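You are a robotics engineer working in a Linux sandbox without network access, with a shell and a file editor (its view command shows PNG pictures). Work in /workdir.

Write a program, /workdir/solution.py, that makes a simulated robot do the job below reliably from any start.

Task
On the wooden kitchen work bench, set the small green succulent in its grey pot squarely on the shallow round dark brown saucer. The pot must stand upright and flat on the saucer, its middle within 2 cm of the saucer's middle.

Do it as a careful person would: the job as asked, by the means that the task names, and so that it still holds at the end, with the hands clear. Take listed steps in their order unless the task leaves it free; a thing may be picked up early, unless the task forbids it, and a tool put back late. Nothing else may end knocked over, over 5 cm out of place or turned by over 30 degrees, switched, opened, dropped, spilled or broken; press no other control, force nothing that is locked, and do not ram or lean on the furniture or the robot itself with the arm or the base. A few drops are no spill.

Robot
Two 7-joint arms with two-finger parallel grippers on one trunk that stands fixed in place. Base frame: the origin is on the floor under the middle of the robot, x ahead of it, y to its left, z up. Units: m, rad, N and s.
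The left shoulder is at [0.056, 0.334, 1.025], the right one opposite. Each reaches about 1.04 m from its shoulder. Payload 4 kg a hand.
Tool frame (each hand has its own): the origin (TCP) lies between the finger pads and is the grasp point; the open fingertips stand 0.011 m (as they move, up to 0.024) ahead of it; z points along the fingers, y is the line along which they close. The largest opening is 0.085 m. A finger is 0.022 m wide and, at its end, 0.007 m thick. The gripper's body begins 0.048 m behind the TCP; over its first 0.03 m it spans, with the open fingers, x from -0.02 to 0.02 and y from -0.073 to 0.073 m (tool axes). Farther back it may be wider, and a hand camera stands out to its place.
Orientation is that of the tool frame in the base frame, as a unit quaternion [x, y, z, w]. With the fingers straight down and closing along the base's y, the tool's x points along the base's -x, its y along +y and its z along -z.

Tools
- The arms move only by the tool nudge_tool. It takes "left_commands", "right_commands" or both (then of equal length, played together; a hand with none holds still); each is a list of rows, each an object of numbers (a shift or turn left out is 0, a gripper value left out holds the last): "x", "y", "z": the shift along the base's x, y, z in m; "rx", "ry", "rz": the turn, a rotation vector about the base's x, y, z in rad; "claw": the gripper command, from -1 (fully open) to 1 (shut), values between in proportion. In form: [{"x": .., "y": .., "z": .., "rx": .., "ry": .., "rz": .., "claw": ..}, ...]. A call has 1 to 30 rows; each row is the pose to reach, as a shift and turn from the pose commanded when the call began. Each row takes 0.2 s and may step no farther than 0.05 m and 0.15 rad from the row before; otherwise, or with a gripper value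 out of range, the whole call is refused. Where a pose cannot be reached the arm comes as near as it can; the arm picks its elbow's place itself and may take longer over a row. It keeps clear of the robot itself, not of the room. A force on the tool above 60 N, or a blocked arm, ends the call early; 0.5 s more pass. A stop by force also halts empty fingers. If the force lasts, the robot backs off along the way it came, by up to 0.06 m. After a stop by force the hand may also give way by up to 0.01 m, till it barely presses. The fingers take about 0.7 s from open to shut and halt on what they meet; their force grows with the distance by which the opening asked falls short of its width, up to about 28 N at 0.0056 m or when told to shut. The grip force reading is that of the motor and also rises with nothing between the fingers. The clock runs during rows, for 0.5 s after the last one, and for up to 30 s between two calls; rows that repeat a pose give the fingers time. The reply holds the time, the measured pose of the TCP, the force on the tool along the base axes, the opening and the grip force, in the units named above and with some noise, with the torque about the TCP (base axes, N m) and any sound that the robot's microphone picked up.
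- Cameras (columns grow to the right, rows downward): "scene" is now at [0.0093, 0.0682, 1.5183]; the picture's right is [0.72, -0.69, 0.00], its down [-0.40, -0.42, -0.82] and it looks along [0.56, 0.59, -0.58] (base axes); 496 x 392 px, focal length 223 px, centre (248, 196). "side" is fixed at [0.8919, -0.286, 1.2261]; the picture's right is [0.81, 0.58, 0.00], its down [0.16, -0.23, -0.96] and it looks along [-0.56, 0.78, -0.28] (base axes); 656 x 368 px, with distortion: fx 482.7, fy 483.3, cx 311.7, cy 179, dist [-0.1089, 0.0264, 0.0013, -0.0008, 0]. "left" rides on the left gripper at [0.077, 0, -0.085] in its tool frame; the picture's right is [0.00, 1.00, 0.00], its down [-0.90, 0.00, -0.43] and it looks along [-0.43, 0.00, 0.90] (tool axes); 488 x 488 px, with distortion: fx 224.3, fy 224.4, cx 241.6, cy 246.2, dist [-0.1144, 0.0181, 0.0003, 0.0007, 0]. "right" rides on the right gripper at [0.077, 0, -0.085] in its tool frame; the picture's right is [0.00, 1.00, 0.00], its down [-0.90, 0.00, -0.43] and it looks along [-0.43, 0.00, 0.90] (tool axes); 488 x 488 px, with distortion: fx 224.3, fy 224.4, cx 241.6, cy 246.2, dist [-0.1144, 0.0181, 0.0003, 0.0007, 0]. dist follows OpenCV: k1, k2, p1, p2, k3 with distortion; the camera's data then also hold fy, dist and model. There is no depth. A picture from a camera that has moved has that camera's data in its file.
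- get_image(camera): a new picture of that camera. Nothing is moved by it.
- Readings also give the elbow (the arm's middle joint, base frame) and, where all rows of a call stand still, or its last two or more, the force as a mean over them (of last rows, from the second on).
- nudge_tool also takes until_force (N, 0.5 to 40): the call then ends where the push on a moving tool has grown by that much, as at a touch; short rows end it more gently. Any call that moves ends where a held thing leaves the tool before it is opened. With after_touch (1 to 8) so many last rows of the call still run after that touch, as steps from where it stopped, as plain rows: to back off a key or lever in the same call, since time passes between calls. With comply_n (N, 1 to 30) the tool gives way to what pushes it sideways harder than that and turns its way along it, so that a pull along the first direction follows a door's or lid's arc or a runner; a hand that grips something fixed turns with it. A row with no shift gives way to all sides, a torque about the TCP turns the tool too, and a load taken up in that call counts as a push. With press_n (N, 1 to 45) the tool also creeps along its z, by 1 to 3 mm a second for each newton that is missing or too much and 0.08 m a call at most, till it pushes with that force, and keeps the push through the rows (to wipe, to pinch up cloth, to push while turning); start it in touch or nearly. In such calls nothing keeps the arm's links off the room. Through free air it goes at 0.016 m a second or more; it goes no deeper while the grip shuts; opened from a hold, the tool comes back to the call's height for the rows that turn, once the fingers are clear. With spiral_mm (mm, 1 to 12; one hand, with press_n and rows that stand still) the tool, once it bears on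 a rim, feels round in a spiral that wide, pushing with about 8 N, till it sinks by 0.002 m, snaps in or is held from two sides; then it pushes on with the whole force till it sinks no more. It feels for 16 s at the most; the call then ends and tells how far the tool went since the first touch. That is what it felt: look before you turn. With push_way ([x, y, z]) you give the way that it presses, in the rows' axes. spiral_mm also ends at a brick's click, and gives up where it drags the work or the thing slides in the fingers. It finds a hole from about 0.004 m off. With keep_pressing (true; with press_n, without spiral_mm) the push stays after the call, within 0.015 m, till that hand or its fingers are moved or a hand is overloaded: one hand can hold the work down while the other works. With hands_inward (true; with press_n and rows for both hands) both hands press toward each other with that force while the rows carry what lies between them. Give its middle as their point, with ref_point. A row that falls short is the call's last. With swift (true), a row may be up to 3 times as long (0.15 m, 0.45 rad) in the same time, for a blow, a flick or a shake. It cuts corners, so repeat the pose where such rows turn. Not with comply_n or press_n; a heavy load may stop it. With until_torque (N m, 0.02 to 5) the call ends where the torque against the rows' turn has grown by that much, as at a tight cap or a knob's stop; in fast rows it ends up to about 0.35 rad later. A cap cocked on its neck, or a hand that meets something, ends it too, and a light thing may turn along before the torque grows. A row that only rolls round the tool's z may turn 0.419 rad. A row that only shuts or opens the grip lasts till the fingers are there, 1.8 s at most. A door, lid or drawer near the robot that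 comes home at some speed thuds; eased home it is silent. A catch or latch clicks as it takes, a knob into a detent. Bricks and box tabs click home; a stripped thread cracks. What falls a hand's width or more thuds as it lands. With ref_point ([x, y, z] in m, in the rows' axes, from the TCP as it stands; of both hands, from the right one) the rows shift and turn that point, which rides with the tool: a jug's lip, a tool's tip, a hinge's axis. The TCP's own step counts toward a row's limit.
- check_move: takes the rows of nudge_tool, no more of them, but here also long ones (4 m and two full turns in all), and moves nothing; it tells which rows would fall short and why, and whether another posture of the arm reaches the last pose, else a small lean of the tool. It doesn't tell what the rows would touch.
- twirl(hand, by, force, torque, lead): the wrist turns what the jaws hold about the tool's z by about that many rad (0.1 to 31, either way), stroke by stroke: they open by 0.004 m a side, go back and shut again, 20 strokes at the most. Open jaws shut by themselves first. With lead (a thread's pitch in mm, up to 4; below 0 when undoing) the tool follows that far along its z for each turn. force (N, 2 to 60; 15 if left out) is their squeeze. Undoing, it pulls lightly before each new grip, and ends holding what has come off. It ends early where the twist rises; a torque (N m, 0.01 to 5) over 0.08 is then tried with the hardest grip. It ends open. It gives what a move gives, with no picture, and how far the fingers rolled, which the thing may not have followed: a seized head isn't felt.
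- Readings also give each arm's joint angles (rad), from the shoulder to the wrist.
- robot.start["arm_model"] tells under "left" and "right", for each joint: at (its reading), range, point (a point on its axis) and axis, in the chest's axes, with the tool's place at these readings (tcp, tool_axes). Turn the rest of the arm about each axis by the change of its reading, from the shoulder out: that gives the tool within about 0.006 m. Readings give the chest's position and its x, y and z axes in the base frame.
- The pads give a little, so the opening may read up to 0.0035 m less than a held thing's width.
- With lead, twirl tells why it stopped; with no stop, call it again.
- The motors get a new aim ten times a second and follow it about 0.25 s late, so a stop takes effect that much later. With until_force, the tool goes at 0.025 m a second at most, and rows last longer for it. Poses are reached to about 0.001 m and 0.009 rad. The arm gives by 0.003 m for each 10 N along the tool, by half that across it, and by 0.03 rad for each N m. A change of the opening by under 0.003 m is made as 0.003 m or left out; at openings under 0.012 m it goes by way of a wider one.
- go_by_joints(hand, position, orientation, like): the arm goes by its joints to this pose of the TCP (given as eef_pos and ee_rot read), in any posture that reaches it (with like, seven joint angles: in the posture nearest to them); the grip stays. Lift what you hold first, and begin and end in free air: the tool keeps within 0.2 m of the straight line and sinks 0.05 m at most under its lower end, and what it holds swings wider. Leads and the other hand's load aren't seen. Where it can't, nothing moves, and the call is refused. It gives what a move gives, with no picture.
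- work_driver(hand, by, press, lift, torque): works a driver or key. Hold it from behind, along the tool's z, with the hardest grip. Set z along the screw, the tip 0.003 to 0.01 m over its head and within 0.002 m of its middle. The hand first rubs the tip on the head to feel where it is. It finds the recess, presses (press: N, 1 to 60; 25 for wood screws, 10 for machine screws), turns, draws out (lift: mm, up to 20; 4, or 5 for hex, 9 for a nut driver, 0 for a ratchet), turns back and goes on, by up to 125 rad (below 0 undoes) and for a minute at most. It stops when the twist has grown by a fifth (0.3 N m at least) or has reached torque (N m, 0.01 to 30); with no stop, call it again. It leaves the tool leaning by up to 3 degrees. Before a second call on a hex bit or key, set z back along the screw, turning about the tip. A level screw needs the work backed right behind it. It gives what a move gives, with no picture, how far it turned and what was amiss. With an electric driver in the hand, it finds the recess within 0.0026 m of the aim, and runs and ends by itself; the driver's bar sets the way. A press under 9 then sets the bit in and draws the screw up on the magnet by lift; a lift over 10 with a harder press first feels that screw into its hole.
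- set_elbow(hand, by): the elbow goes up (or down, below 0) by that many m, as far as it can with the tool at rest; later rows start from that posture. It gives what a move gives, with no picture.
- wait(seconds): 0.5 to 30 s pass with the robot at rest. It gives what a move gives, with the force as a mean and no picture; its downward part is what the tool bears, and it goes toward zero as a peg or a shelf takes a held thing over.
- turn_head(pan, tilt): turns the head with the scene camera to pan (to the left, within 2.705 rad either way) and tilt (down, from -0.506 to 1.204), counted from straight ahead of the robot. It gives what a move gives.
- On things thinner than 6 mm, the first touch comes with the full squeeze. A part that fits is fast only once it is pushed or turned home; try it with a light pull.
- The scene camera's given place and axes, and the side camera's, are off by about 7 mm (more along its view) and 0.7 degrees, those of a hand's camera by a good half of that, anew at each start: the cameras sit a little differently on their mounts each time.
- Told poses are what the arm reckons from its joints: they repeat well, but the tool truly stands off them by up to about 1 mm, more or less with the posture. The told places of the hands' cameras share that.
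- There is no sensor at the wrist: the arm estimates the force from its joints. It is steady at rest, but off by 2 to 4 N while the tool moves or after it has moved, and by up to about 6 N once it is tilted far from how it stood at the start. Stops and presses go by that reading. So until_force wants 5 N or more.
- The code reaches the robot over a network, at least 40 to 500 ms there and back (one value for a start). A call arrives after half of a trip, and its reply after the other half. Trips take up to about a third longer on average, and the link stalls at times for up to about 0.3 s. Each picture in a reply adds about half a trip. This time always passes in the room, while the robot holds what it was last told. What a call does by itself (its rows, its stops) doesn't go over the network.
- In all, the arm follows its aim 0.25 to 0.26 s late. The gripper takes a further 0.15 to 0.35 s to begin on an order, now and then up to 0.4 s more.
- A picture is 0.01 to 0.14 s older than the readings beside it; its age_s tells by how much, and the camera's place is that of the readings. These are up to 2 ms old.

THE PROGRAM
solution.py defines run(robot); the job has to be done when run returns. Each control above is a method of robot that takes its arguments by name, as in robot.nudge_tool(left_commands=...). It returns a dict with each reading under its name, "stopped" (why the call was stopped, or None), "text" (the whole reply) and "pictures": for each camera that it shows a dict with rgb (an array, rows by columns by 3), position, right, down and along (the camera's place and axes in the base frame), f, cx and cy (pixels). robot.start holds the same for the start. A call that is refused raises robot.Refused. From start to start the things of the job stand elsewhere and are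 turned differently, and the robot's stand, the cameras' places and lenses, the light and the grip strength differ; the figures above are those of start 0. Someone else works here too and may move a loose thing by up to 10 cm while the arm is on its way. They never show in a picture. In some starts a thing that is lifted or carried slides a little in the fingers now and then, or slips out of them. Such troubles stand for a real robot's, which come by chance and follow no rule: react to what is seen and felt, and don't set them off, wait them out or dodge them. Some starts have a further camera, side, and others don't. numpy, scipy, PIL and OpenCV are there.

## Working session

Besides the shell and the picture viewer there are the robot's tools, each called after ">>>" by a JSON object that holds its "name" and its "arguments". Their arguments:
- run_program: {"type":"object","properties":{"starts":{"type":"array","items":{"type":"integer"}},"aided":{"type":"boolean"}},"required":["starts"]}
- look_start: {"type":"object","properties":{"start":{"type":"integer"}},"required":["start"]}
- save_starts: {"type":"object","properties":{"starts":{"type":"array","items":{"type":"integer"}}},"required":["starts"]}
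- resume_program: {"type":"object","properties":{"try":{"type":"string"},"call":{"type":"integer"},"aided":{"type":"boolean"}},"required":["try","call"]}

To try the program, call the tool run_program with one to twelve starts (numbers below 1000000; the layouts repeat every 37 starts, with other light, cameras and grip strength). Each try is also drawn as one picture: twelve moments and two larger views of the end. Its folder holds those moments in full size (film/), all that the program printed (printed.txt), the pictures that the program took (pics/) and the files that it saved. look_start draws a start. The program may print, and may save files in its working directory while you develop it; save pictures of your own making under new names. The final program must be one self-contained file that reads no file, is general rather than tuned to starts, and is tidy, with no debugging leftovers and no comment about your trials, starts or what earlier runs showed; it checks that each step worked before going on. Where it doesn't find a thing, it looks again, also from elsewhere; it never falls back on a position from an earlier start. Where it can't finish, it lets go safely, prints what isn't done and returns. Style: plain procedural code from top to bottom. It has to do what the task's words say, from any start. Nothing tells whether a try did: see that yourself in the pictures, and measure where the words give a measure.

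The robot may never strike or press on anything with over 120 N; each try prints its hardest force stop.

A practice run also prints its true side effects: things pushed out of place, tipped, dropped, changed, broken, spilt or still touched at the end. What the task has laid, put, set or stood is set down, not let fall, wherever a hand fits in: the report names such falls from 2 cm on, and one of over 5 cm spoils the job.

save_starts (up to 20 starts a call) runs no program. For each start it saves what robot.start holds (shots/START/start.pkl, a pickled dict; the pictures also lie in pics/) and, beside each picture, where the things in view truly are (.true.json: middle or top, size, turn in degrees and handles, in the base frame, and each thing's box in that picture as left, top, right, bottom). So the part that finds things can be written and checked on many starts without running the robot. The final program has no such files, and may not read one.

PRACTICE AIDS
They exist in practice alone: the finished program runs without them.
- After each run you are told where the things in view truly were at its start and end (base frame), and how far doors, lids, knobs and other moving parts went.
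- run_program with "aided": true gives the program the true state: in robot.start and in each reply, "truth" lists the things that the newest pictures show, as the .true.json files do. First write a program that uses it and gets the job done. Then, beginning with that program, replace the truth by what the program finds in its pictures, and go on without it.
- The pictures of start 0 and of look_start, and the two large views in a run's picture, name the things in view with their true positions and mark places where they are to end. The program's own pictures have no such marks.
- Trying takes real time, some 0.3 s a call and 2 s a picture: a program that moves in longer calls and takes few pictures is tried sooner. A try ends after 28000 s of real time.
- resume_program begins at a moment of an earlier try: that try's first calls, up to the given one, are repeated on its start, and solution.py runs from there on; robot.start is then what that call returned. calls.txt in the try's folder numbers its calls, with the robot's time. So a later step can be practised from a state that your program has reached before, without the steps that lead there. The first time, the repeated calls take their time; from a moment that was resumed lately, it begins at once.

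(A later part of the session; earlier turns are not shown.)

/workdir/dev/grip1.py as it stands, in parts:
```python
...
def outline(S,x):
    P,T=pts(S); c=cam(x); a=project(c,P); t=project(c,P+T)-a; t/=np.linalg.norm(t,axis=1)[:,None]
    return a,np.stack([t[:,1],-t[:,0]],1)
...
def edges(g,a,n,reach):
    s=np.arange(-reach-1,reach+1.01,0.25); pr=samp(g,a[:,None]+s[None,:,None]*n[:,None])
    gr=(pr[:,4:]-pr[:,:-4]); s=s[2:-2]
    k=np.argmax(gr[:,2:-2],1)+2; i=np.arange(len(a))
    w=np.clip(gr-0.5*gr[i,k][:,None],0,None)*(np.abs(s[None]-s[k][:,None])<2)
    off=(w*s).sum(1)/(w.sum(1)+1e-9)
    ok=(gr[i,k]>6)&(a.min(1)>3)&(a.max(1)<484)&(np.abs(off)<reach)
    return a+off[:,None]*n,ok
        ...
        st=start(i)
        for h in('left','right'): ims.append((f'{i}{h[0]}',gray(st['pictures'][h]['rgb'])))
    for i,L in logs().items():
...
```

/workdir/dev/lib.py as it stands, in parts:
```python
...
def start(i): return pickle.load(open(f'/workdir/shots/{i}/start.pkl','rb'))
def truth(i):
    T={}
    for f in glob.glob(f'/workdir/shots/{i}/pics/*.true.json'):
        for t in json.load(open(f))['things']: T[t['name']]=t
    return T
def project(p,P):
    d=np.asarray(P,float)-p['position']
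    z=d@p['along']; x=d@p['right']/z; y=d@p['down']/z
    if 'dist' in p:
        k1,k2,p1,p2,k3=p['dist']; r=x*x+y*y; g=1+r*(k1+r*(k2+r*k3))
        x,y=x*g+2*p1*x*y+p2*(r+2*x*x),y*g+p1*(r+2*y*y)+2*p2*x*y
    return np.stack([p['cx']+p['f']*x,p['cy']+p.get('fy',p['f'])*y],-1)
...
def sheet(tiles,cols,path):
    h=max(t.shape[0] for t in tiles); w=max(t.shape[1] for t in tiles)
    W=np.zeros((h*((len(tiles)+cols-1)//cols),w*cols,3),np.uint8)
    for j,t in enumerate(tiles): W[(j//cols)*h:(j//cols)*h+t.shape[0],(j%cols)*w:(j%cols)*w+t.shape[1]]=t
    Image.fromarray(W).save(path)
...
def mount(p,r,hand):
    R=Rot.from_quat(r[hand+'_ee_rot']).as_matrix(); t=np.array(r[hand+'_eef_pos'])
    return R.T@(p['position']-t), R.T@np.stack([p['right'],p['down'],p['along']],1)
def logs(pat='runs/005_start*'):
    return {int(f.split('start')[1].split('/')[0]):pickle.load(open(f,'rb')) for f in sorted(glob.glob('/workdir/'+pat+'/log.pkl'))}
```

View /tmp/a.png

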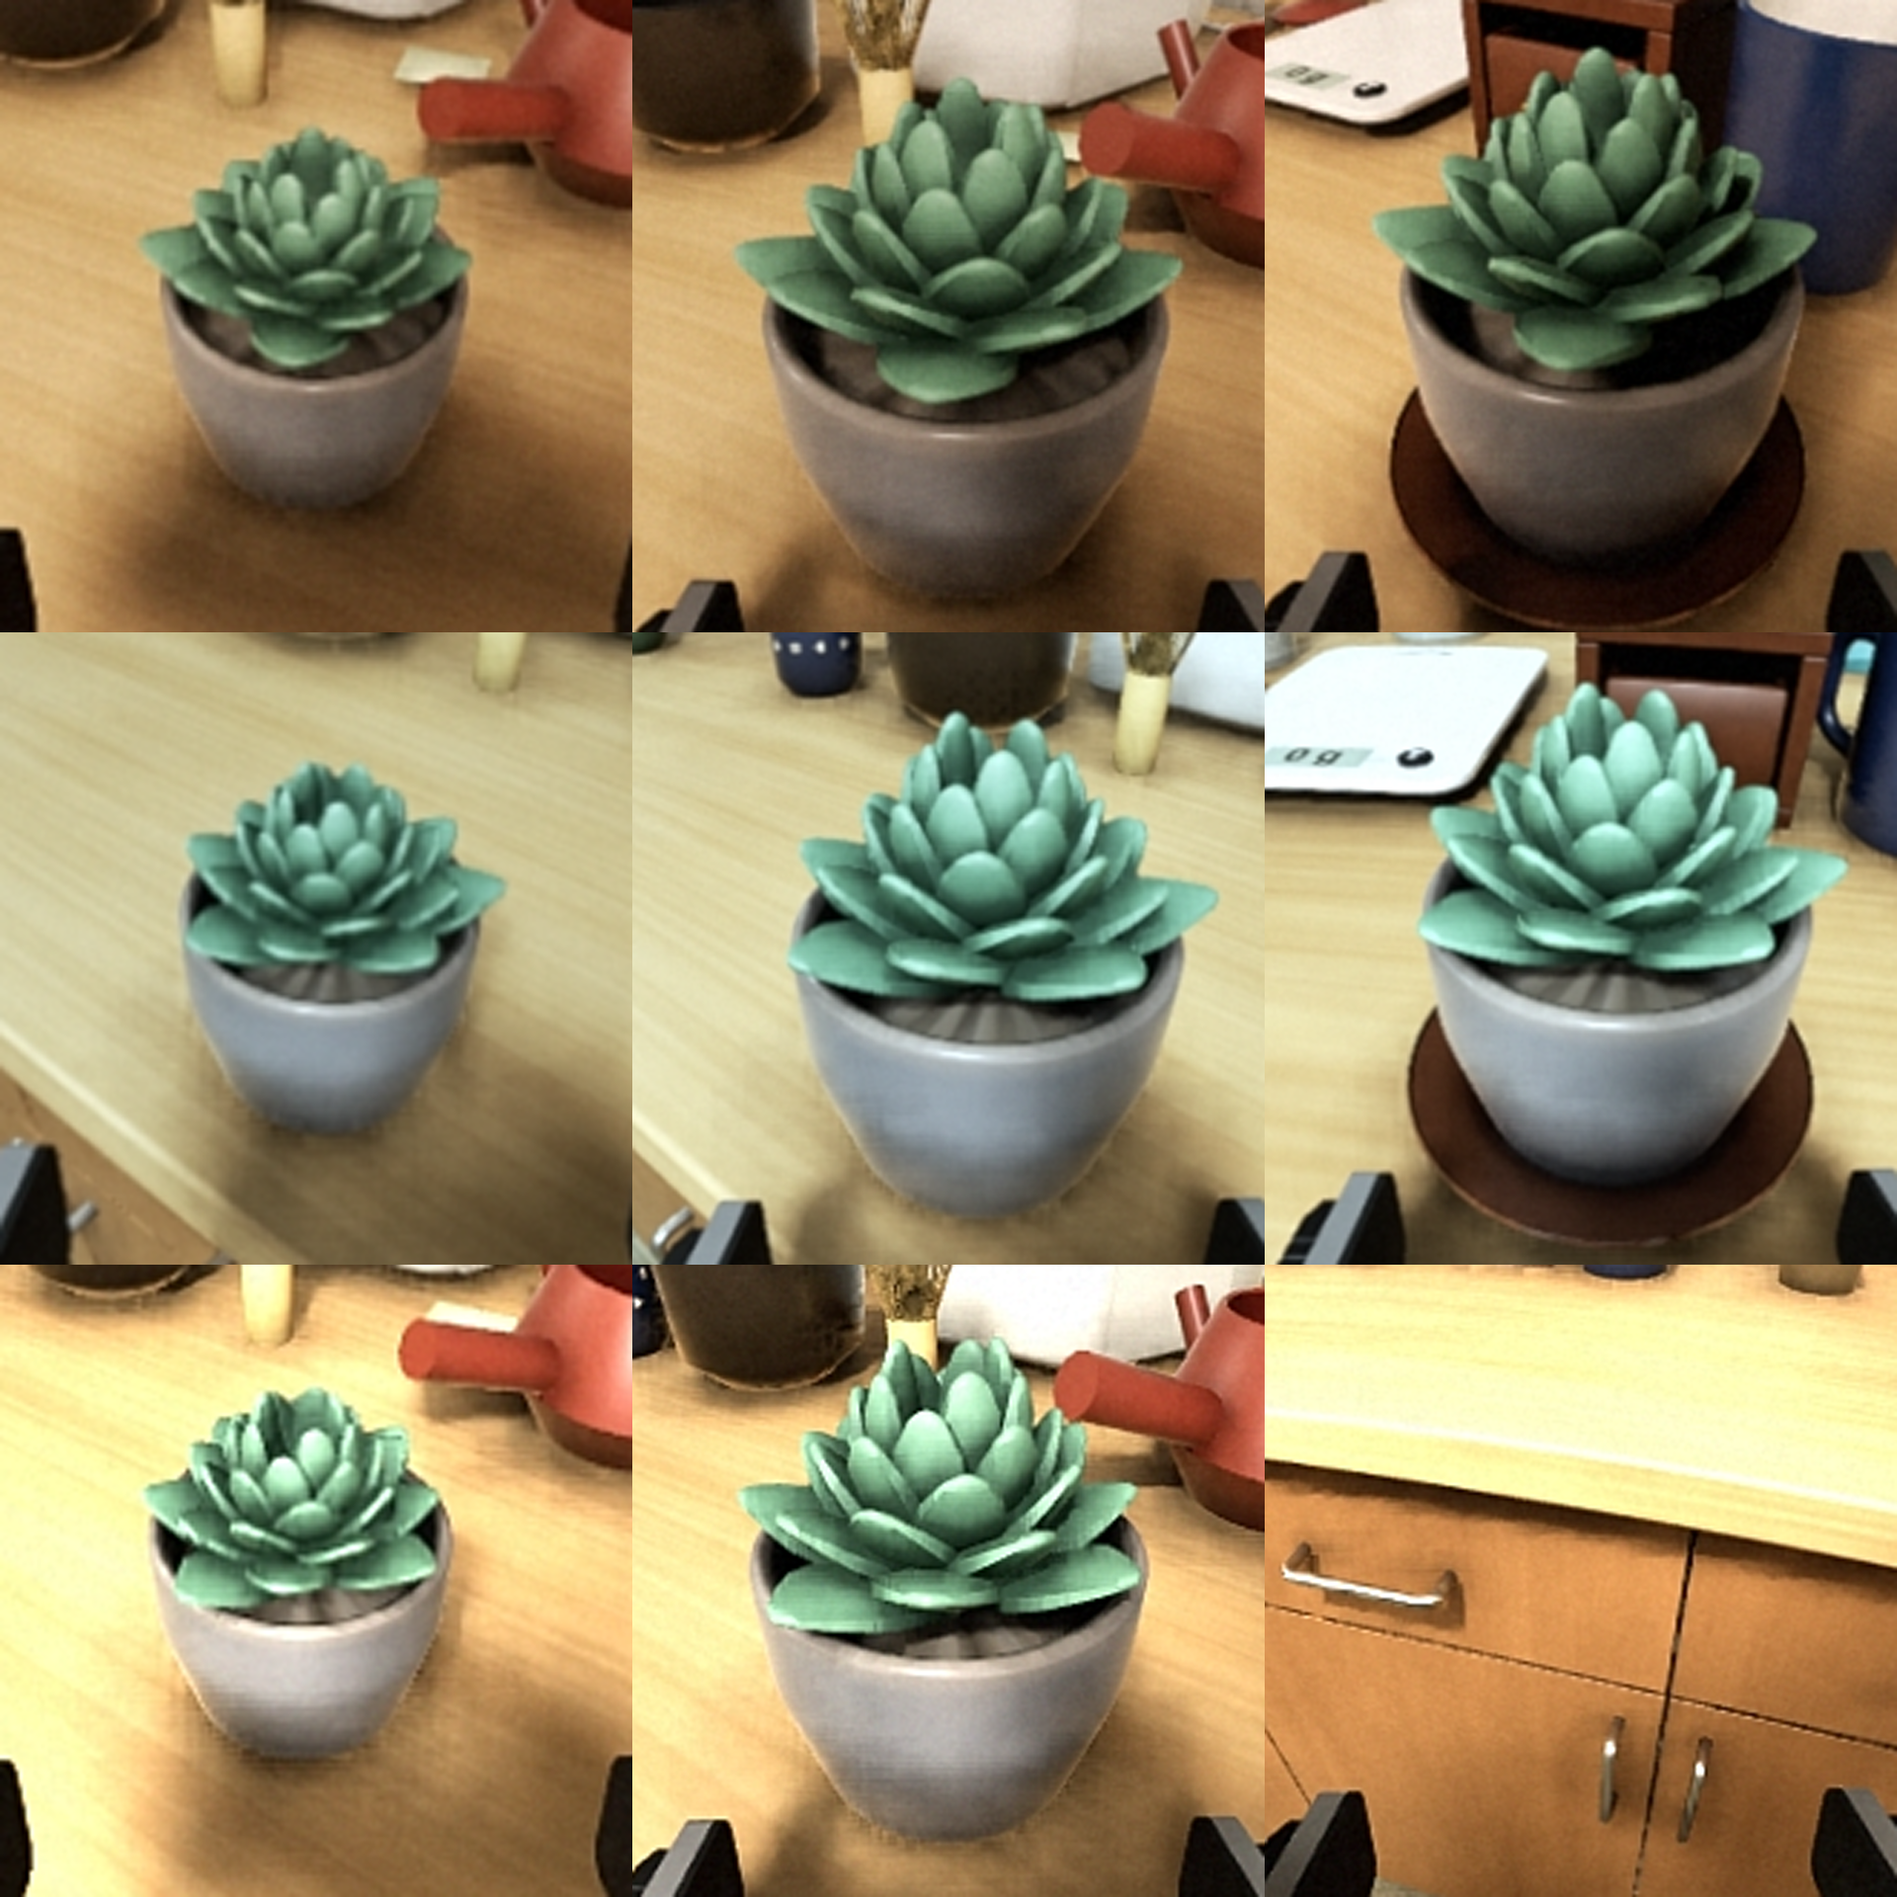

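```bash
cd /workdir && cat > /tmp/v.py <<'E'
import sys; sys.path.insert(0,'/workdir/dev')
from lib import *
# everything in the bench frame (bench edge along the picture's x)
allT={}
for i in range(20):
    T=truth(i)
    print(i,[ (n,t['centre'][:2],t.get('yaw')) for n,t in T.items() if n in('succulent','small dish')], len(T))
    for n,t in T.items():
        if 'foot_top_z' in t and 0.84<t['foot_top_z'][0]<0.9: allT.setdefault(n,[]).append(i)
for n,v in allT.items(): print(n,len(v),truth(v[0])[n]['size'],truth(v[0])[n]['foot_top_z'])
E
python3 /tmp/v.py
```

```text
0 [('succulent', [0.556, 0.826], -104.0), ('small dish', [0.57, 0.279], 123.0)] 5
1 [('succulent', [0.534, 0.681], -71.0), ('small dish', [0.504, 0.409], 29.0)] 2
2 [('succulent', [0.96, 0.177], 122.0), ('small dish', [0.647, -0.206], 80.0)] 3
3 [('succulent', [0.472, 0.648], 74.0), ('small dish', [0.605, 0.464], 76.0)] 4
4 [('succulent', [0.935, 0.102], 82.0), ('small dish', [0.683, -0.135], 67.0)] 3
5 [('succulent', [0.989, 0.191], -61.0), ('small dish', [0.735, -0.079], 37.0)] 2
6 [('succulent', [0.912, 0.157], -51.0), ('small dish', [0.73, -0.151], 18.0)] 6
7 [('succulent', [0.969, 0.061], 114.0), ('small dish', [0.785, -0.007], 20.0)] 3
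8 [('succulent', [0.95, 0.116], -74.0), ('small dish', [0.594, -0.182], -164.0)] 2
9 [('succulent', [1.008, 0.21], 41.0), ('small dish', [0.726, -0.17], 133.0)] 2
10 [('succulent', [0.797, 0.046], -36.0), ('small dish', [0.641, -0.177], 41.0)] 5
11 [('succulent', [0.752, -0.049], -38.0), ('small dish', [0.606, -0.213], -93.0)] 2
12 [('succulent', [0.441, 0.492], -119.0), ('small dish', [0.511, 0.336], 73.0)] 6
13 [('succulent', [0.822, -0.085], -15.0), ('small dish', [0.637, -0.167], -81.0)] 11
14 [('succulent', [0.886, 0.045], 156.0), ('small dish', [0.702, -0.147], 164.0)] 5
15 [('succulent', [0.895, -0.022], -156.0), ('small dish', [0.704, -0.135], 129.0)] 2
16 [('succulent', [0.827, 0.081], 152.0), ('small dish', [0.842, -0.087], 32.0)] 5
17 [('succulent', [0.649, 0.803], -40.0), ('small dish', [0.561, 0.282], 119.0)] 2
18 [('succulent', [0.807, 0.26], 1.0), ('small dish', [0.795, -0.212], -86.0)] 2
19 [('succulent', [0.84, 0.091], 124.0), ('small dish', [0.592, -0.12], -145.0)] 2
succulent 20 [0.084, 0.084, 0.105] [0.85, 0.955]
small dish 20 [0.11, 0.105, 0.019] [0.85, 0.869]
oil pot 7 [0.07, 0.067, 0.035] [0.85, 0.885]
sesame mortar 2 [0.14, 0.14, 0.065] [0.85, 0.915]
mug 5 [0.117, 0.078, 0.09] [0.85, 0.94]
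oil mop 1 [0.036, 0.036, 0.108] [0.85, 0.958]
coffee mill 1 [0.1, 0.1, 0.097] [0.85, 0.947]
```

```bash
cd /workdir && cat > /tmp/v.py <<'E'
import sys; sys.path.insert(0,'/workdir/dev')
from lib import *
tiles=[]
for i in range(20):
    st=start(i); T=truth(i); p=st['pictures']['scene']
    a=np.array(T['succulent']['centre'][:2]); b=np.array(T['small dish']['centre'][:2]); m=(a+b)/2
    N=390; s=0.0025
    r,c=np.mgrid[:N,:N]; P=np.stack([m[0]+(N/2-r)*s,m[1]+(N/2-c)*s,np.full((N,N),0.85)],-1)
    uv=project(p,P).astype(np.float32); im=cv2.remap(p['rgb'],uv[...,0],uv[...,1],cv2.INTER_CUBIC)
    f=lambda q:(int(N/2-(q[1]-m[1])/s),int(N/2-(q[0]-m[0])/s))
    cv2.line(im,f(a),f(b),(0,0,255),1); cv2.circle(im,f(a),17,(0,0,255),1); cv2.circle(im,f(b),22,(0,0,255),1)
    cv2.putText(im,str(i),(5,20),0,0.7,(0,255,255),2); tiles.append(im)
sheet(tiles,5,'/tmp/a.png')
E
python3 /tmp/v.py
```

```text
(no output)
```

View /tmp/a.png

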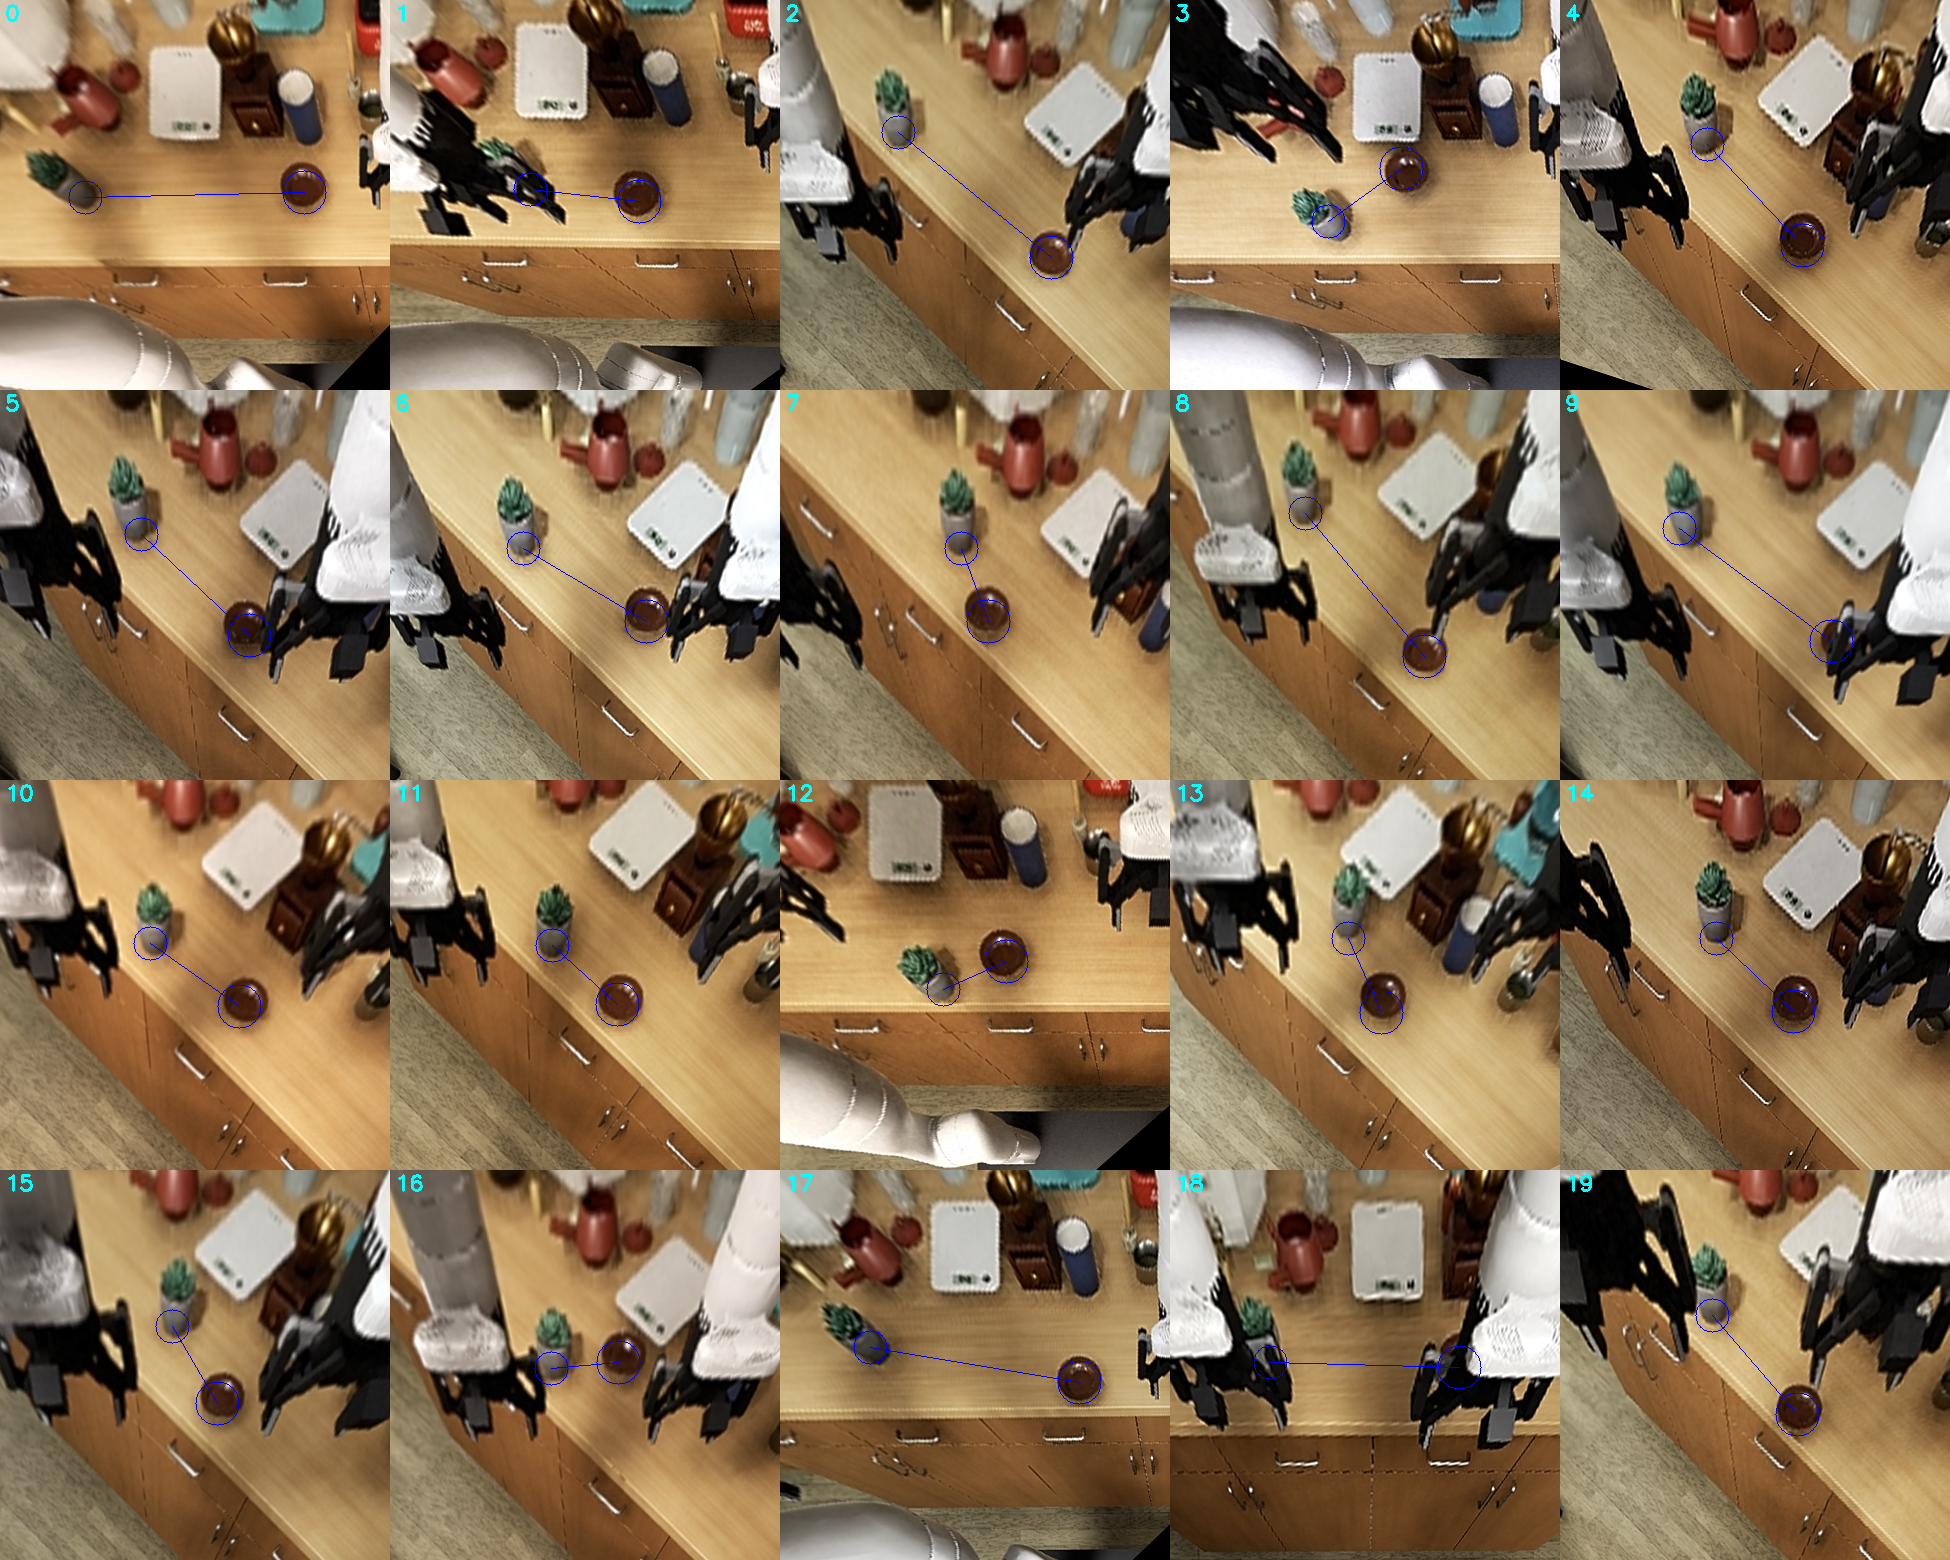

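```bash
cd /workdir && cat > dev/see.py <<'E'
import cv2
import numpy as np
from scipy.optimize import least_squares
from scipy.spatial.transform import Rotation as Rot

UP = np.array([0.0, 0.0, 1.0])
BENCH = 0.85

POT_PROFILE = np.array([[0.0010, 0.0310], [0.0100, 0.0345], [0.0200, 0.0373], [0.0300, 0.0394],
                        [0.0400, 0.0408], [0.0500, 0.0416], [0.0600, 0.0418], [0.0660, 0.0416]])
POT_MOUTH = np.array([0.0680, 0.0380])
SAUCER_RIM = np.array([0.0180, 0.0545])

MOUNT_PLACE = np.array([0.0765, 0.0, -0.084])
MOUNT_AXES = Rot.from_euler('YZ', [-25.5, 90], degrees=True).as_matrix()
GRIPPER_EDGES = 1e-3 * np.array([
    [[9.5, -42.6, 11.7], [-9.5, -42.6, 11.5]], [[-10.9, -42.6, 8.0], [-11.1, -42.6, -23.0]],
    [[10.4, -47.6, 9.3], [10.1, -42.0, 9.0]], [[16.9, -27.9, -68.2], [17.1, -38.5, -55.7]],
    [[-11.2, -61.1, -42.1], [-11.4, -58.3, -64.4]], [[12.2, -72.5, -46.1], [12.0, -73.5, -39.0]],
    [[9.7, -14.7, -47.5], [9.8, -8.4, -47.6]], [[9.8, -7.4, -47.7], [10.0, -0.9, -49.6]],
    [[6.9, -55.7, -20.4], [6.9, -55.8, -1.2]], [[7.1, -66.3, -32.6], [7.0, -61.6, -30.8]]])


def unit(v):
    return v / np.linalg.norm(v, axis=-1, keepdims=True)


def make_view(picture, place=None, axes=None):
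    """A picture with its camera; place and axes overrule the told ones."""
    if place is None:
        place = np.array(picture['position'])
        axes = np.stack([picture['right'], picture['down'], picture['along']], 1)
    colour = cv2.GaussianBlur(picture['rgb'].astype(np.float32), (0, 0), 0.7)
    red, green, blue = np.log(colour + 12).transpose(2, 0, 1)
    return {'place': place, 'axes': axes, 'colour': colour,
            'tones': np.dstack([(red + green + blue) / 3, green - red, blue - red]),
            'focal': np.array([picture['f'], picture.get('fy', picture['f'])]),
            'centre': np.array([picture['cx'], picture['cy']]),
            'dist': picture.get('dist', np.zeros(5))}


def project(view, points):
    local = (points - view['place']) @ view['axes']
    depth = np.maximum(local[..., 2], 1e-3)
    x, y = np.clip(local[..., 0] / depth, -9, 9), np.clip(local[..., 1] / depth, -9, 9)
    k1, k2, p1, p2, k3 = view['dist']
    r2 = x * x + y * y
    gain = 1 + r2 * (k1 + r2 * (k2 + r2 * k3))
    bent = [x * gain + 2 * p1 * x * y + p2 * (r2 + 2 * x * x), y * gain + 2 * p2 * x * y + p1 * (r2 + 2 * y * y)]
    return view['centre'] + view['focal'] * np.stack(bent, -1)


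def sample(image, pixels):
    """Values at rows of pixels; NaN outside the picture."""
    return cv2.remap(image, pixels.astype(np.float32), None, cv2.INTER_LINEAR, borderValue=(np.nan,) * 4)


def contour(view, points, tangents):
    """Pixels of points on a curve, and the normals to the left of its run in the picture."""
    pixels = project(view, points)
    run = unit(project(view, points + 1e-4 * tangents) - pixels + 1e-9)
    return pixels, np.stack([run[:, 1], -run[:, 0]], 1)
E
cat > /tmp/v.py <<'E'
import sys; sys.path.insert(0,'/workdir/dev')
from lib import *
import see, grip0
np.set_printoptions(precision=2,suppress=True)
print(see.MOUNT_AXES, grip0.R0)
L=logs()
for i in (0,9,13):
    print(i)
    for e in L[i]:
        if e['cam']=='left':
            t,R=mount(e['pic'],e['r'],'left'); print('  ',e['tag'],t*1e3,np.degrees(Rot.from_matrix(R@grip0.R0.T).as_rotvec()), e['pot'] and (e['pot']['centre'],e['pot']['tilt'],e['pot']['foot_top_z']), e['dish'] and e['dish']['centre'],e['r']['left_eef_pos'])
E
python3 /tmp/v.py
```

```text
[[ 0.   -0.9  -0.43]
 [ 1.    0.    0.  ]
 [ 0.   -0.43  0.9 ]] [[ 0.   -0.9  -0.43]
 [ 1.    0.    0.  ]
 [ 0.   -0.43  0.9 ]]
0
   lookout [ 76.33  -0.46 -84.32] [-0.03 -0.01  0.02] ([0.556, 0.826, 0.902], 0, [0.85, 0.955]) [0.57, 0.279, 0.86] [0.449, 0.7711, 1.0898]
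   app0.11 [ 75.77  -0.84 -84.22] [ 0.04 -0.05 -0.01] ([0.556, 0.826, 0.902], 0, [0.85, 0.955]) [0.57, 0.279, 0.86] [0.4493, 0.7721, 0.9597]
   app0.035 [ 76.44  -0.8  -84.16] [ 0.   -0.05  0.02] ([0.556, 0.826, 0.902], 0, [0.85, 0.955]) [0.57, 0.279, 0.86] [0.4984, 0.7961, 0.8854]
   in [ 76.24  -1.03 -84.35] [ 0.1  -0.06  0.04] ([0.556, 0.826, 0.902], 0, [0.85, 0.955]) [0.57, 0.279, 0.86] [0.5505, 0.8235, 0.8844]
   shut [ 76.2   -0.75 -83.96] [ 0.02 -0.07  0.01] ([0.556, 0.826, 0.902], 0, [0.85, 0.955]) [0.57, 0.279, 0.86] [0.5504, 0.8231, 0.8855]
   lift [ 76.45  -0.66 -84.27] [ 0.03 -0.09  0.06] ([0.556, 0.827, 0.93], 0, [0.877, 0.982]) [0.57, 0.279, 0.86] [0.5505, 0.8244, 0.9124]
   carry [ 76.44  -0.85 -83.96] [-0.02 -0.04  0.  ] ([0.566, 0.403, 0.93], 0, [0.877, 0.983]) [0.57, 0.279, 0.86] [0.5613, 0.4002, 0.913]
   hover [ 76.2   -0.83 -84.07] [ 0.1  -0.01  0.01] ([0.57, 0.279, 0.93], 1, [0.877, 0.983]) [0.57, 0.279, 0.86] [0.565, 0.2751, 0.9129]
   hover2 [ 76.51  -0.75 -84.41] [-0.01  0.01 -0.03] ([0.57, 0.279, 0.93], 0, [0.878, 0.983]) [0.57, 0.279, 0.86] [0.5652, 0.276, 0.9132]
   down [ 75.87  -0.54 -84.21] [ 0.09 -0.02  0.03] ([0.57, 0.279, 0.908], 0, [0.856, 0.961]) [0.57, 0.279, 0.86] [0.5653, 0.2757, 0.8911]
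   out [ 76.33  -0.51 -84.2 ] [ 0.13 -0.03  0.01] ([0.57, 0.279, 0.908], 0, [0.855, 0.961]) [0.57, 0.279, 0.86] [0.5146, 0.2428, 0.8916]
   out2 [ 76.61  -0.88 -83.91] [ 0.04 -0.08 -0.01] ([0.57, 0.279, 0.908], 0, [0.855, 0.961]) [0.57, 0.279, 0.86] [0.4732, 0.2153, 0.9502]
9
   lookout [ 76.34   0.56 -83.58] [0.1  0.   0.07] ([1.008, 0.21, 0.902], 0, [0.85, 0.955]) [0.726, -0.17, 0.86] [0.8892, 0.2232, 1.0898]
   app0.11 [ 75.88   0.16 -83.44] [0.08 0.06 0.15] ([1.008, 0.21, 0.902], 0, [0.85, 0.955]) [0.726, -0.17, 0.86] [0.8885, 0.2219, 0.9596]
   app0.035 [ 76.5    0.45 -83.56] [0.05 0.05 0.07] ([1.008, 0.21, 0.902], 0, [0.85, 0.955]) [0.726, -0.17, 0.86] [0.943, 0.2172, 0.8853]
   in [ 76.48   0.73 -83.46] [0.09 0.03 0.05] ([1.008, 0.21, 0.902], 0, [0.85, 0.955]) [0.726, -0.17, 0.86] [1.0016, 0.2103, 0.8851]
   shut [ 76.57   0.63 -83.51] [0.1  0.   0.04] ([1.008, 0.21, 0.902], 0, [0.85, 0.955]) [0.726, -0.17, 0.86] [1.0016, 0.2105, 0.8851]
   lift [ 75.79   0.52 -83.48] [ 0.13 -0.04  0.11] ([1.009, 0.21, 0.93], 0, [0.878, 0.983]) [0.726, -0.17, 0.86] [1.0028, 0.2102, 0.9136]
   carry [ 76.52   0.12 -83.2 ] [0.09 0.03 0.08] ([0.801, -0.069, 0.93], 0, [0.877, 0.982]) [0.726, -0.17, 0.86] [0.7952, -0.0665, 0.9123]
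   hover [ 76.51  -0.14 -83.51] [0.12 0.05 0.08] ([0.726, -0.17, 0.93], 0, [0.877, 0.983]) [0.726, -0.17, 0.86] [0.7206, -0.1667, 0.9126]
   hover2 [ 76.29   0.06 -83.53] [0.13 0.07 0.07] ([0.726, -0.17, 0.93], 0, [0.878, 0.983]) [0.726, -0.17, 0.86] [0.7209, -0.1665, 0.9129]
   down [ 76.25  -0.04 -83.49] [ 0.06 -0.01  0.1 ] ([0.726, -0.171, 0.908], 0, [0.855, 0.961]) [0.726, -0.171, 0.86] [0.7212, -0.1672, 0.8906]
   out [ 76.33  -0.04 -83.34] [ 0.1  -0.01  0.09] ([0.726, -0.171, 0.908], 0, [0.855, 0.961]) [0.726, -0.171, 0.86] [0.672, -0.1318, 0.8913]
   out2 [ 76.99   0.18 -83.35] [0.03 0.08 0.13] ([0.726, -0.171, 0.908], 0, [0.855, 0.961]) [0.726, -0.171, 0.86] [0.6322, -0.102, 0.9494]
13
   lookout [ 76.18  -0.27 -84.76] [ 0.06 -0.04 -0.04] ([0.822, -0.085, 0.902], 0, [0.85, 0.955]) [0.637, -0.167, 0.86] [0.7153, -0.0304, 1.0898]
   app0.11 [ 75.97  -0.59 -84.16] [ 0.02 -0.13 -0.05] ([0.822, -0.085, 0.902], 0, [0.85, 0.955]) [0.637, -0.167, 0.86] [0.7147, -0.0306, 0.9602]
   app0.035 [ 76.29  -0.55 -84.78] [ 0.04 -0.1  -0.09] ([0.822, -0.085, 0.902], 0, [0.85, 0.955]) [0.637, -0.167, 0.86] [0.7642, -0.0556, 0.8849]
   in [ 76.62  -0.36 -84.75] [ 0.02 -0.01 -0.02] ([0.822, -0.085, 0.902], 0, [0.85, 0.955]) [0.637, -0.167, 0.86] [0.8167, -0.0817, 0.8849]
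   shut [ 75.99  -0.58 -84.98] [ 0.01 -0.02 -0.03] ([0.822, -0.085, 0.902], 0, [0.85, 0.955]) [0.637, -0.167, 0.86] [0.8169, -0.0819, 0.8853]
   lift [ 75.71  -0.84 -84.62] [ 0.15 -0.08 -0.07] ([0.821, -0.085, 0.93], 0, [0.877, 0.983]) [0.637, -0.167, 0.86] [0.8165, -0.0826, 0.9133]
   carry [ 76.53  -1.2  -84.92] [ 0.   -0.02 -0.1 ] ([0.751, -0.116, 0.93], 0, [0.877, 0.983]) [0.637, -0.167, 0.86] [0.7458, -0.1135, 0.9124]
   hover [ 75.63  -0.93 -84.88] [-0.01 -0.03 -0.1 ] ([0.637, -0.166, 0.93], 0, [0.877, 0.983]) [0.637, -0.167, 0.86] [0.6326, -0.1629, 0.9131]
   hover2 [ 75.81  -0.93 -84.96] [-0.02 -0.02 -0.11] ([0.637, -0.167, 0.93], 0, [0.878, 0.983]) [0.637, -0.167, 0.86] [0.633, -0.1639, 0.9131]
   down [ 76.12  -0.5  -84.8 ] [ 0.02 -0.06 -0.07] ([0.637, -0.167, 0.908], 0, [0.855, 0.961]) [0.637, -0.167, 0.86] [0.6329, -0.1636, 0.8909]
   out [ 75.58  -0.3  -84.37] [ 0.08 -0.   -0.09] ([0.637, -0.167, 0.908], 0, [0.855, 0.961]) [0.637, -0.167, 0.86] [0.5859, -0.1259, 0.8913]
   out2 [ 76.37  -0.59 -85.06] [ 0.02  0.08 -0.12] ([0.637, -0.167, 0.908], 0, [0.855, 0.961]) [0.637, -0.167, 0.86] [0.547, -0.0936, 0.9501]
```

```bash
cd /workdir && cat > dev/see.py <<'E'
import cv2
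import numpy as np
from scipy.optimize import least_squares
from scipy.spatial.transform import Rotation as Rot

UP = np.array([0.0, 0.0, 1.0])
BENCH = 0.85

POT_WALL = np.poly1d([-3.0, 0.35, 0.0315])
POT_MOUTH = np.array([0.0680, 0.0380])
SAUCER_RIM = np.array([0.0180, 0.0545])

MOUNT_PLACE = np.array([0.0765, 0.0, -0.084])
MOUNT_AXES = Rot.from_euler('YZ', [-25.5, 90], degrees=True).as_matrix()
GRIPPER_EDGES = 1e-3 * np.array([
    [[9.5, -42.6, 11.7], [-9.5, -42.6, 11.5]], [[-10.9, -42.6, 8.0], [-11.1, -42.6, -23.0]],
    [[10.4, -47.6, 9.3], [10.1, -42.0, 9.0]], [[16.9, -27.9, -68.2], [17.1, -38.5, -55.7]],
    [[-11.2, -61.1, -42.1], [-11.4, -58.3, -64.4]], [[12.2, -72.5, -46.1], [12.0, -73.5, -39.0]],
    [[9.7, -14.7, -47.5], [9.8, -8.4, -47.6]], [[9.8, -7.4, -47.7], [10.0, -0.9, -49.6]],
    [[6.9, -55.7, -20.4], [6.9, -55.8, -1.2]], [[7.1, -66.3, -32.6], [7.0, -61.6, -30.8]]])


def unit(v):
    return v / np.linalg.norm(v, axis=-1, keepdims=True)


def make_view(picture):
    """A picture's colours and its told camera."""
    colour = cv2.GaussianBlur(picture['rgb'].astype(np.float32), (0, 0), 0.7)
    red, green, blue = np.log(colour + 12).transpose(2, 0, 1)
    return {'place': np.array(picture['position']),
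            'axes': np.stack([picture['right'], picture['down'], picture['along']], 1),
            'focal': np.array([picture['f'], picture.get('fy', picture['f'])]),
            'centre': np.array([picture['cx'], picture['cy']]),
            'dist': picture.get('dist', np.zeros(5)),
            'colour': colour,
            'tones': np.dstack([(red + green + blue) / 3, green - red, blue - red]),
            'hidden': np.zeros(red.shape, np.float32)}


def project(view, points):
    local = (points - view['place']) @ view['axes']
    depth = np.maximum(local[..., 2], 1e-3)
    x, y = np.clip(local[..., 0] / depth, -9, 9), np.clip(local[..., 1] / depth, -9, 9)
    k1, k2, p1, p2, k3 = view['dist']
    r2 = x * x + y * y
    gain = 1 + r2 * (k1 + r2 * (k2 + r2 * k3))
    bent = [x * gain + 2 * p1 * x * y + p2 * (r2 + 2 * x * x), y * gain + 2 * p2 * x * y + p1 * (r2 + 2 * y * y)]
    return view['centre'] + view['focal'] * np.stack(bent, -1)


def sample(image, pixels):
    """The picture's values at a table of pixels; NaN outside it."""
    return cv2.remap(image, pixels.astype(np.float32), None, cv2.INTER_LINEAR, borderValue=(np.nan,) * 4)


def rings(height, radius, angle):
    """Points on level circles about the z axis, and their clockwise tangents."""
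    height, radius, angle = np.broadcast_arrays(height, radius, angle)
    points = np.stack([radius * np.cos(angle), radius * np.sin(angle), height], -1)
    return points, np.stack([np.sin(angle), -np.cos(angle), 0 * angle], -1)


def saucer_outline(eye):
    return rings(*SAUCER_RIM, np.radians(np.arange(0, 360, 3)))


def pot_outline(eye):
    """The pot's flanks, the front of its foot and the front of its mouth as seen from eye."""
    height = np.linspace(0.001, 0.064, 28)
    radius = POT_WALL(height)
    cosine = (radius + POT_WALL.deriv()(height) * (eye[2] - height)) / np.hypot(eye[0], eye[1])
    seen = cosine < max(0.99, cosine.min() + 1e-6)
    height, radius, half = height[seen], radius[seen], np.arccos(np.clip(cosine[seen], -1, 1))
    facing = np.arctan2(eye[1], eye[0])
    parts = [rings(height, radius, facing - half), rings(height, radius, facing + half),
             rings(height[0], radius[0], facing + half[0] * np.linspace(-0.9, 0.9, 12)),
             rings(*POT_MOUTH, facing + np.radians(np.arange(-90, 91, 5)))]
    return np.concatenate([p for p, _ in parts]), np.concatenate([t for _, t in parts])


def gripper_outline(eye):
    """Straight edges of the open gripper, about the hand camera's nominal place."""
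    run = GRIPPER_EDGES[:, 1:] - GRIPPER_EDGES[:, :1]
    points = (GRIPPER_EDGES[:, :1] + np.linspace(0, 1, 8)[:, None] * run).reshape(-1, 3)
    tangents = np.repeat(unit(run[:, 0]), 8, 0)
    mirror = np.array([1, -1, 1])
    return np.r_[points, points * mirror] - MOUNT_PLACE, np.r_[tangents, -tangents * mirror]


def edge_strength(view, pixels, normals, dark):
    """The colour step across an outline at each pixel; with dark, only a step up to the outside counts."""
    step = sample(view['colour'], pixels + 0.75 * normals) - sample(view['colour'], pixels - 0.75 * normals)
    strength = np.linalg.norm(step, axis=-1) * ((step[..., 0] > 0) if dark else 1)
    return np.where(sample(view['hidden'], pixels) < 0.5, strength, np.nan)


def fit_outline(view, outline, guess, spread, shifts, dark):
    """Lay an outline on the picture's edges.

    guess and spread hold a place and a rotation vector; shifts are the places to try first.
    Gives the pose, the number of outline points that lie on an edge and the number in sight.
    """
    def placed(pose, points):
        return project(view, points @ Rot.from_rotvec(pose[3:6]).as_matrix().T + pose[:3])

    def laid(pose):
        points, tangents = outline(Rot.from_rotvec(-pose[3:6]).apply(view['place'] - pose[:3]))
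        pixels = placed(pose, points)
        run = unit(placed(pose, points + 1e-4 * tangents) - pixels + 1e-9)
        return points, pixels, np.stack([run[:, 1], -run[:, 0]], 1)

    guess, spread = np.r_[guess, 0], np.r_[spread, 0.3]
    points, _, normals = laid(guess)
    tried = project(view, Rot.from_rotvec(guess[3:6]).apply(points) + guess[:3] + shifts[:, None])
    near = [edge_strength(view, tried + s * normals, normals, dark) for s in (-1.2, 0, 1.2)]
    score = np.nansum(np.sqrt(np.minimum(np.mean(near, 0), 60)), 1)
    pose = guess + np.r_[shifts[np.argmax(score)], 0, 0, 0, 0]

    for reach in (4, 3, 2, 2):
        points, pixels, normals = laid(pose)
        steps = np.arange(-reach - 1, reach + 1.01, 0.25)
        strength = edge_strength(view, pixels[:, None] + steps[:, None] * normals[:, None], normals[:, None], dark)
        in_sight = np.isfinite(strength[:, np.abs(steps) <= 2]).all(1)
        strength = np.nan_to_num(strength)
        peak = np.argmax(strength * np.exp(-0.5 * (steps / reach) ** 2), 1)
        top = strength[np.arange(len(peak)), peak]
        mass = np.maximum(strength - 0.6 * top[:, None], 0) * (np.abs(steps - steps[peak, None]) < 1.6)
        offset = mass @ steps / (mass.sum(1) + 1e-9)
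        found = in_sight & (top > 8) & (top > 1.3 * strength[:, [0, -1]].min(1))
        edge = (pixels + offset[:, None] * normals)[found]

        def misses(pose):
            return ((placed(pose, points[found]) - edge) * normals[found]).sum(1) + pose[6]

        for _ in range(4):
            miss = misses(pose)
            slope = np.stack([(misses(pose + 1e-4 * d) - miss) / 1e-4 for d in np.diag(spread)], 1)
            weight = 4 / (1 + (miss / (0.25 * reach)) ** 2)
            pose = pose - spread * np.linalg.solve(slope.T @ (weight[:, None] * slope) + np.eye(7),
                                                   slope.T @ (weight * miss) + (pose - guess) / spread)
    view['debug'] = (pixels, edge, misses(pose), points[found], normals[found])
    return pose[:6], int((np.abs(misses(pose)) < 0.8).sum()), int(in_sight.sum())


def lattice(reach, step, depth=0.0):
    across = np.arange(-reach, reach + 1e-6, step)
    return np.stack(np.meshgrid(across, across, np.arange(-depth, depth + 1e-6, step)), -1).reshape(-1, 3)


def calibrate(picture):
    """The hand camera's true place and axes in the tool frame, from the open gripper's outline."""
    view = dict(make_view(picture), place=np.zeros(3), axes=MOUNT_AXES)
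    pose, hits, _ = fit_outline(view, gripper_outline, np.zeros(6), [0.004] * 3 + [0.006] * 3,
                                lattice(0.0105, 0.0015, 0.0105), True)
    back = Rot.from_rotvec(-pose[3:]).as_matrix()
    return MOUNT_PLACE - back @ pose[:3], back @ MOUNT_AXES, hits


def hand_view(picture, mount):
    view = make_view(picture)
    turn = view['axes'] @ MOUNT_AXES.T
    tcp = view['place'] - turn @ MOUNT_PLACE
    return dict(view, place=tcp + turn @ mount[0], axes=turn @ mount[1]), tcp, turn
E
cat > dev/t1.py <<'E'
import sys,time; sys.path.insert(0,'/workdir/dev')
from lib import *
import see, grip0
from see import *
np.set_printoptions(precision=2,suppress=True)
X=pickle.load(open('/workdir/dev/X1.pkl','rb'))
for i in range(20):
    st=start(i)
    for h in('left','right'):
        t0=time.time(); p,A,n=calibrate(st['pictures'][h]); x=X[f'{i}{h[0]}']
        print(i,h[0],n,1e3*(p-MOUNT_PLACE-x[:3]),np.degrees(Rot.from_matrix(A@MOUNT_AXES.T).as_rotvec()-x[3:6]),round(time.time()-t0,2))
E
python3 dev/t1.py
```

```text
0 l 142 [-0.06 -0.02 -0.09] [ 0.01  0.07 -0.01] 0.17
0 r 146 [-0.04 -0.01 -0.07] [-0.01  0.04 -0.  ] 0.12
1 l 141 [-0.01 -0.07 -0.02] [-0.03  0.02 -0.02] 0.16
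1 r 155 [-0.07 -0.07 -0.09] [-0.01  0.08 -0.03] 0.14
2 l 148 [-0.04 -0.03 -0.05] [-0.01  0.05 -0.01] 0.12
2 r 147 [-0.02 -0.03 -0.03] [-0.01  0.02 -0.01] 0.12
3 l 152 [-0.04 -0.02 -0.06] [-0.01  0.05 -0.  ] 0.13
3 r 155 [-0.04  0.01 -0.06] [0.01 0.05 0.  ] 0.12
4 l 156 [-0.04 -0.01 -0.05] [-0.    0.04 -0.  ] 0.16
4 r 145 [-0.07 -0.01 -0.09] [ 0.    0.07 -0.01] 0.19
5 l 155 [-0.03  0.02 -0.04] [0.01 0.03 0.01] 0.13
5 r 145 [-0.03 -0.03 -0.03] [-0.02  0.03 -0.01] 0.12
6 l 154 [-0.06 -0.01 -0.08] [-0.01  0.06  0.  ] 0.13
6 r 153 [-0.07 -0.   -0.08] [ 0.01  0.07 -0.01] 0.12
7 l 156 [-0.07  0.01 -0.1 ] [-0.    0.08  0.01] 0.13
7 r 143 [-0.08 -0.04 -0.11] [-0.01  0.09 -0.02] 0.12
8 l 156 [-0.08 -0.02 -0.09] [-0.01  0.07 -0.01] 0.15
8 r 149 [-0.09 -0.03 -0.13] [ 0.02  0.11 -0.03] 0.14
9 l 157 [-0.06 -0.   -0.08] [-0.    0.07 -0.  ] 0.15
9 r 153 [-0.03 -0.03 -0.04] [-0.01  0.03 -0.01] 0.13
10 l 148 [-0.02 -0.01 -0.04] [-0.01  0.03  0.  ] 0.12
10 r 148 [-0.05 -0.09 -0.07] [-0.02  0.05 -0.04] 0.12
11 l 145 [-0.03 -0.   -0.05] [-0.    0.04 -0.  ] 0.14
11 r 142 [-0.06 -0.05 -0.09] [ 0.    0.08 -0.03] 0.14
12 l 128 [-0.02  0.01 -0.04] [0.   0.03 0.01] 0.16
12 r 148 [-0.04 -0.02 -0.06] [-0.03  0.04  0.  ] 0.16
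13 l 155 [-0.03 -0.01 -0.04] [-0.    0.03 -0.  ] 0.12
13 r 135 [-0.01 -0.02 -0.01] [-0.01  0.01 -0.01] 0.12
14 l 148 [-0.03 -0.01 -0.04] [ 0.    0.03 -0.  ] 0.12
14 r 138 [-0.06 -0.06 -0.08] [-0.01  0.06 -0.03] 0.12
15 l 152 [-0.07 -0.02 -0.09] [-0.02  0.07  0.  ] 0.12
15 r 152 [-0.01 -0.01 -0.02] [-0.01  0.01 -0.  ] 0.12
16 l 141 [-0.04 -0.02 -0.05] [-0.    0.04 -0.01] 0.12
16 r 145 [-0.03  0.01 -0.03] [0.01 0.03 0.  ] 0.12
17 l 147 [ 0.   -0.02  0.03] [-0.01 -0.02 -0.01] 0.12
17 r 149 [-0.04 -0.03 -0.06] [-0.01  0.05 -0.01] 0.14
18 l 148 [-0.02  0.07 -0.  ] [0.03 0.01 0.02] 0.13
18 r 145 [-0.04 -0.01 -0.06] [ 0.    0.04 -0.  ] 0.13
19 l 149 [-0.01 -0.01 -0.02] [ 0.01  0.01 -0.01] 0.13
19 r 146 [-0.06 -0.05 -0.11] [-0.01  0.09 -0.02] 0.13
```

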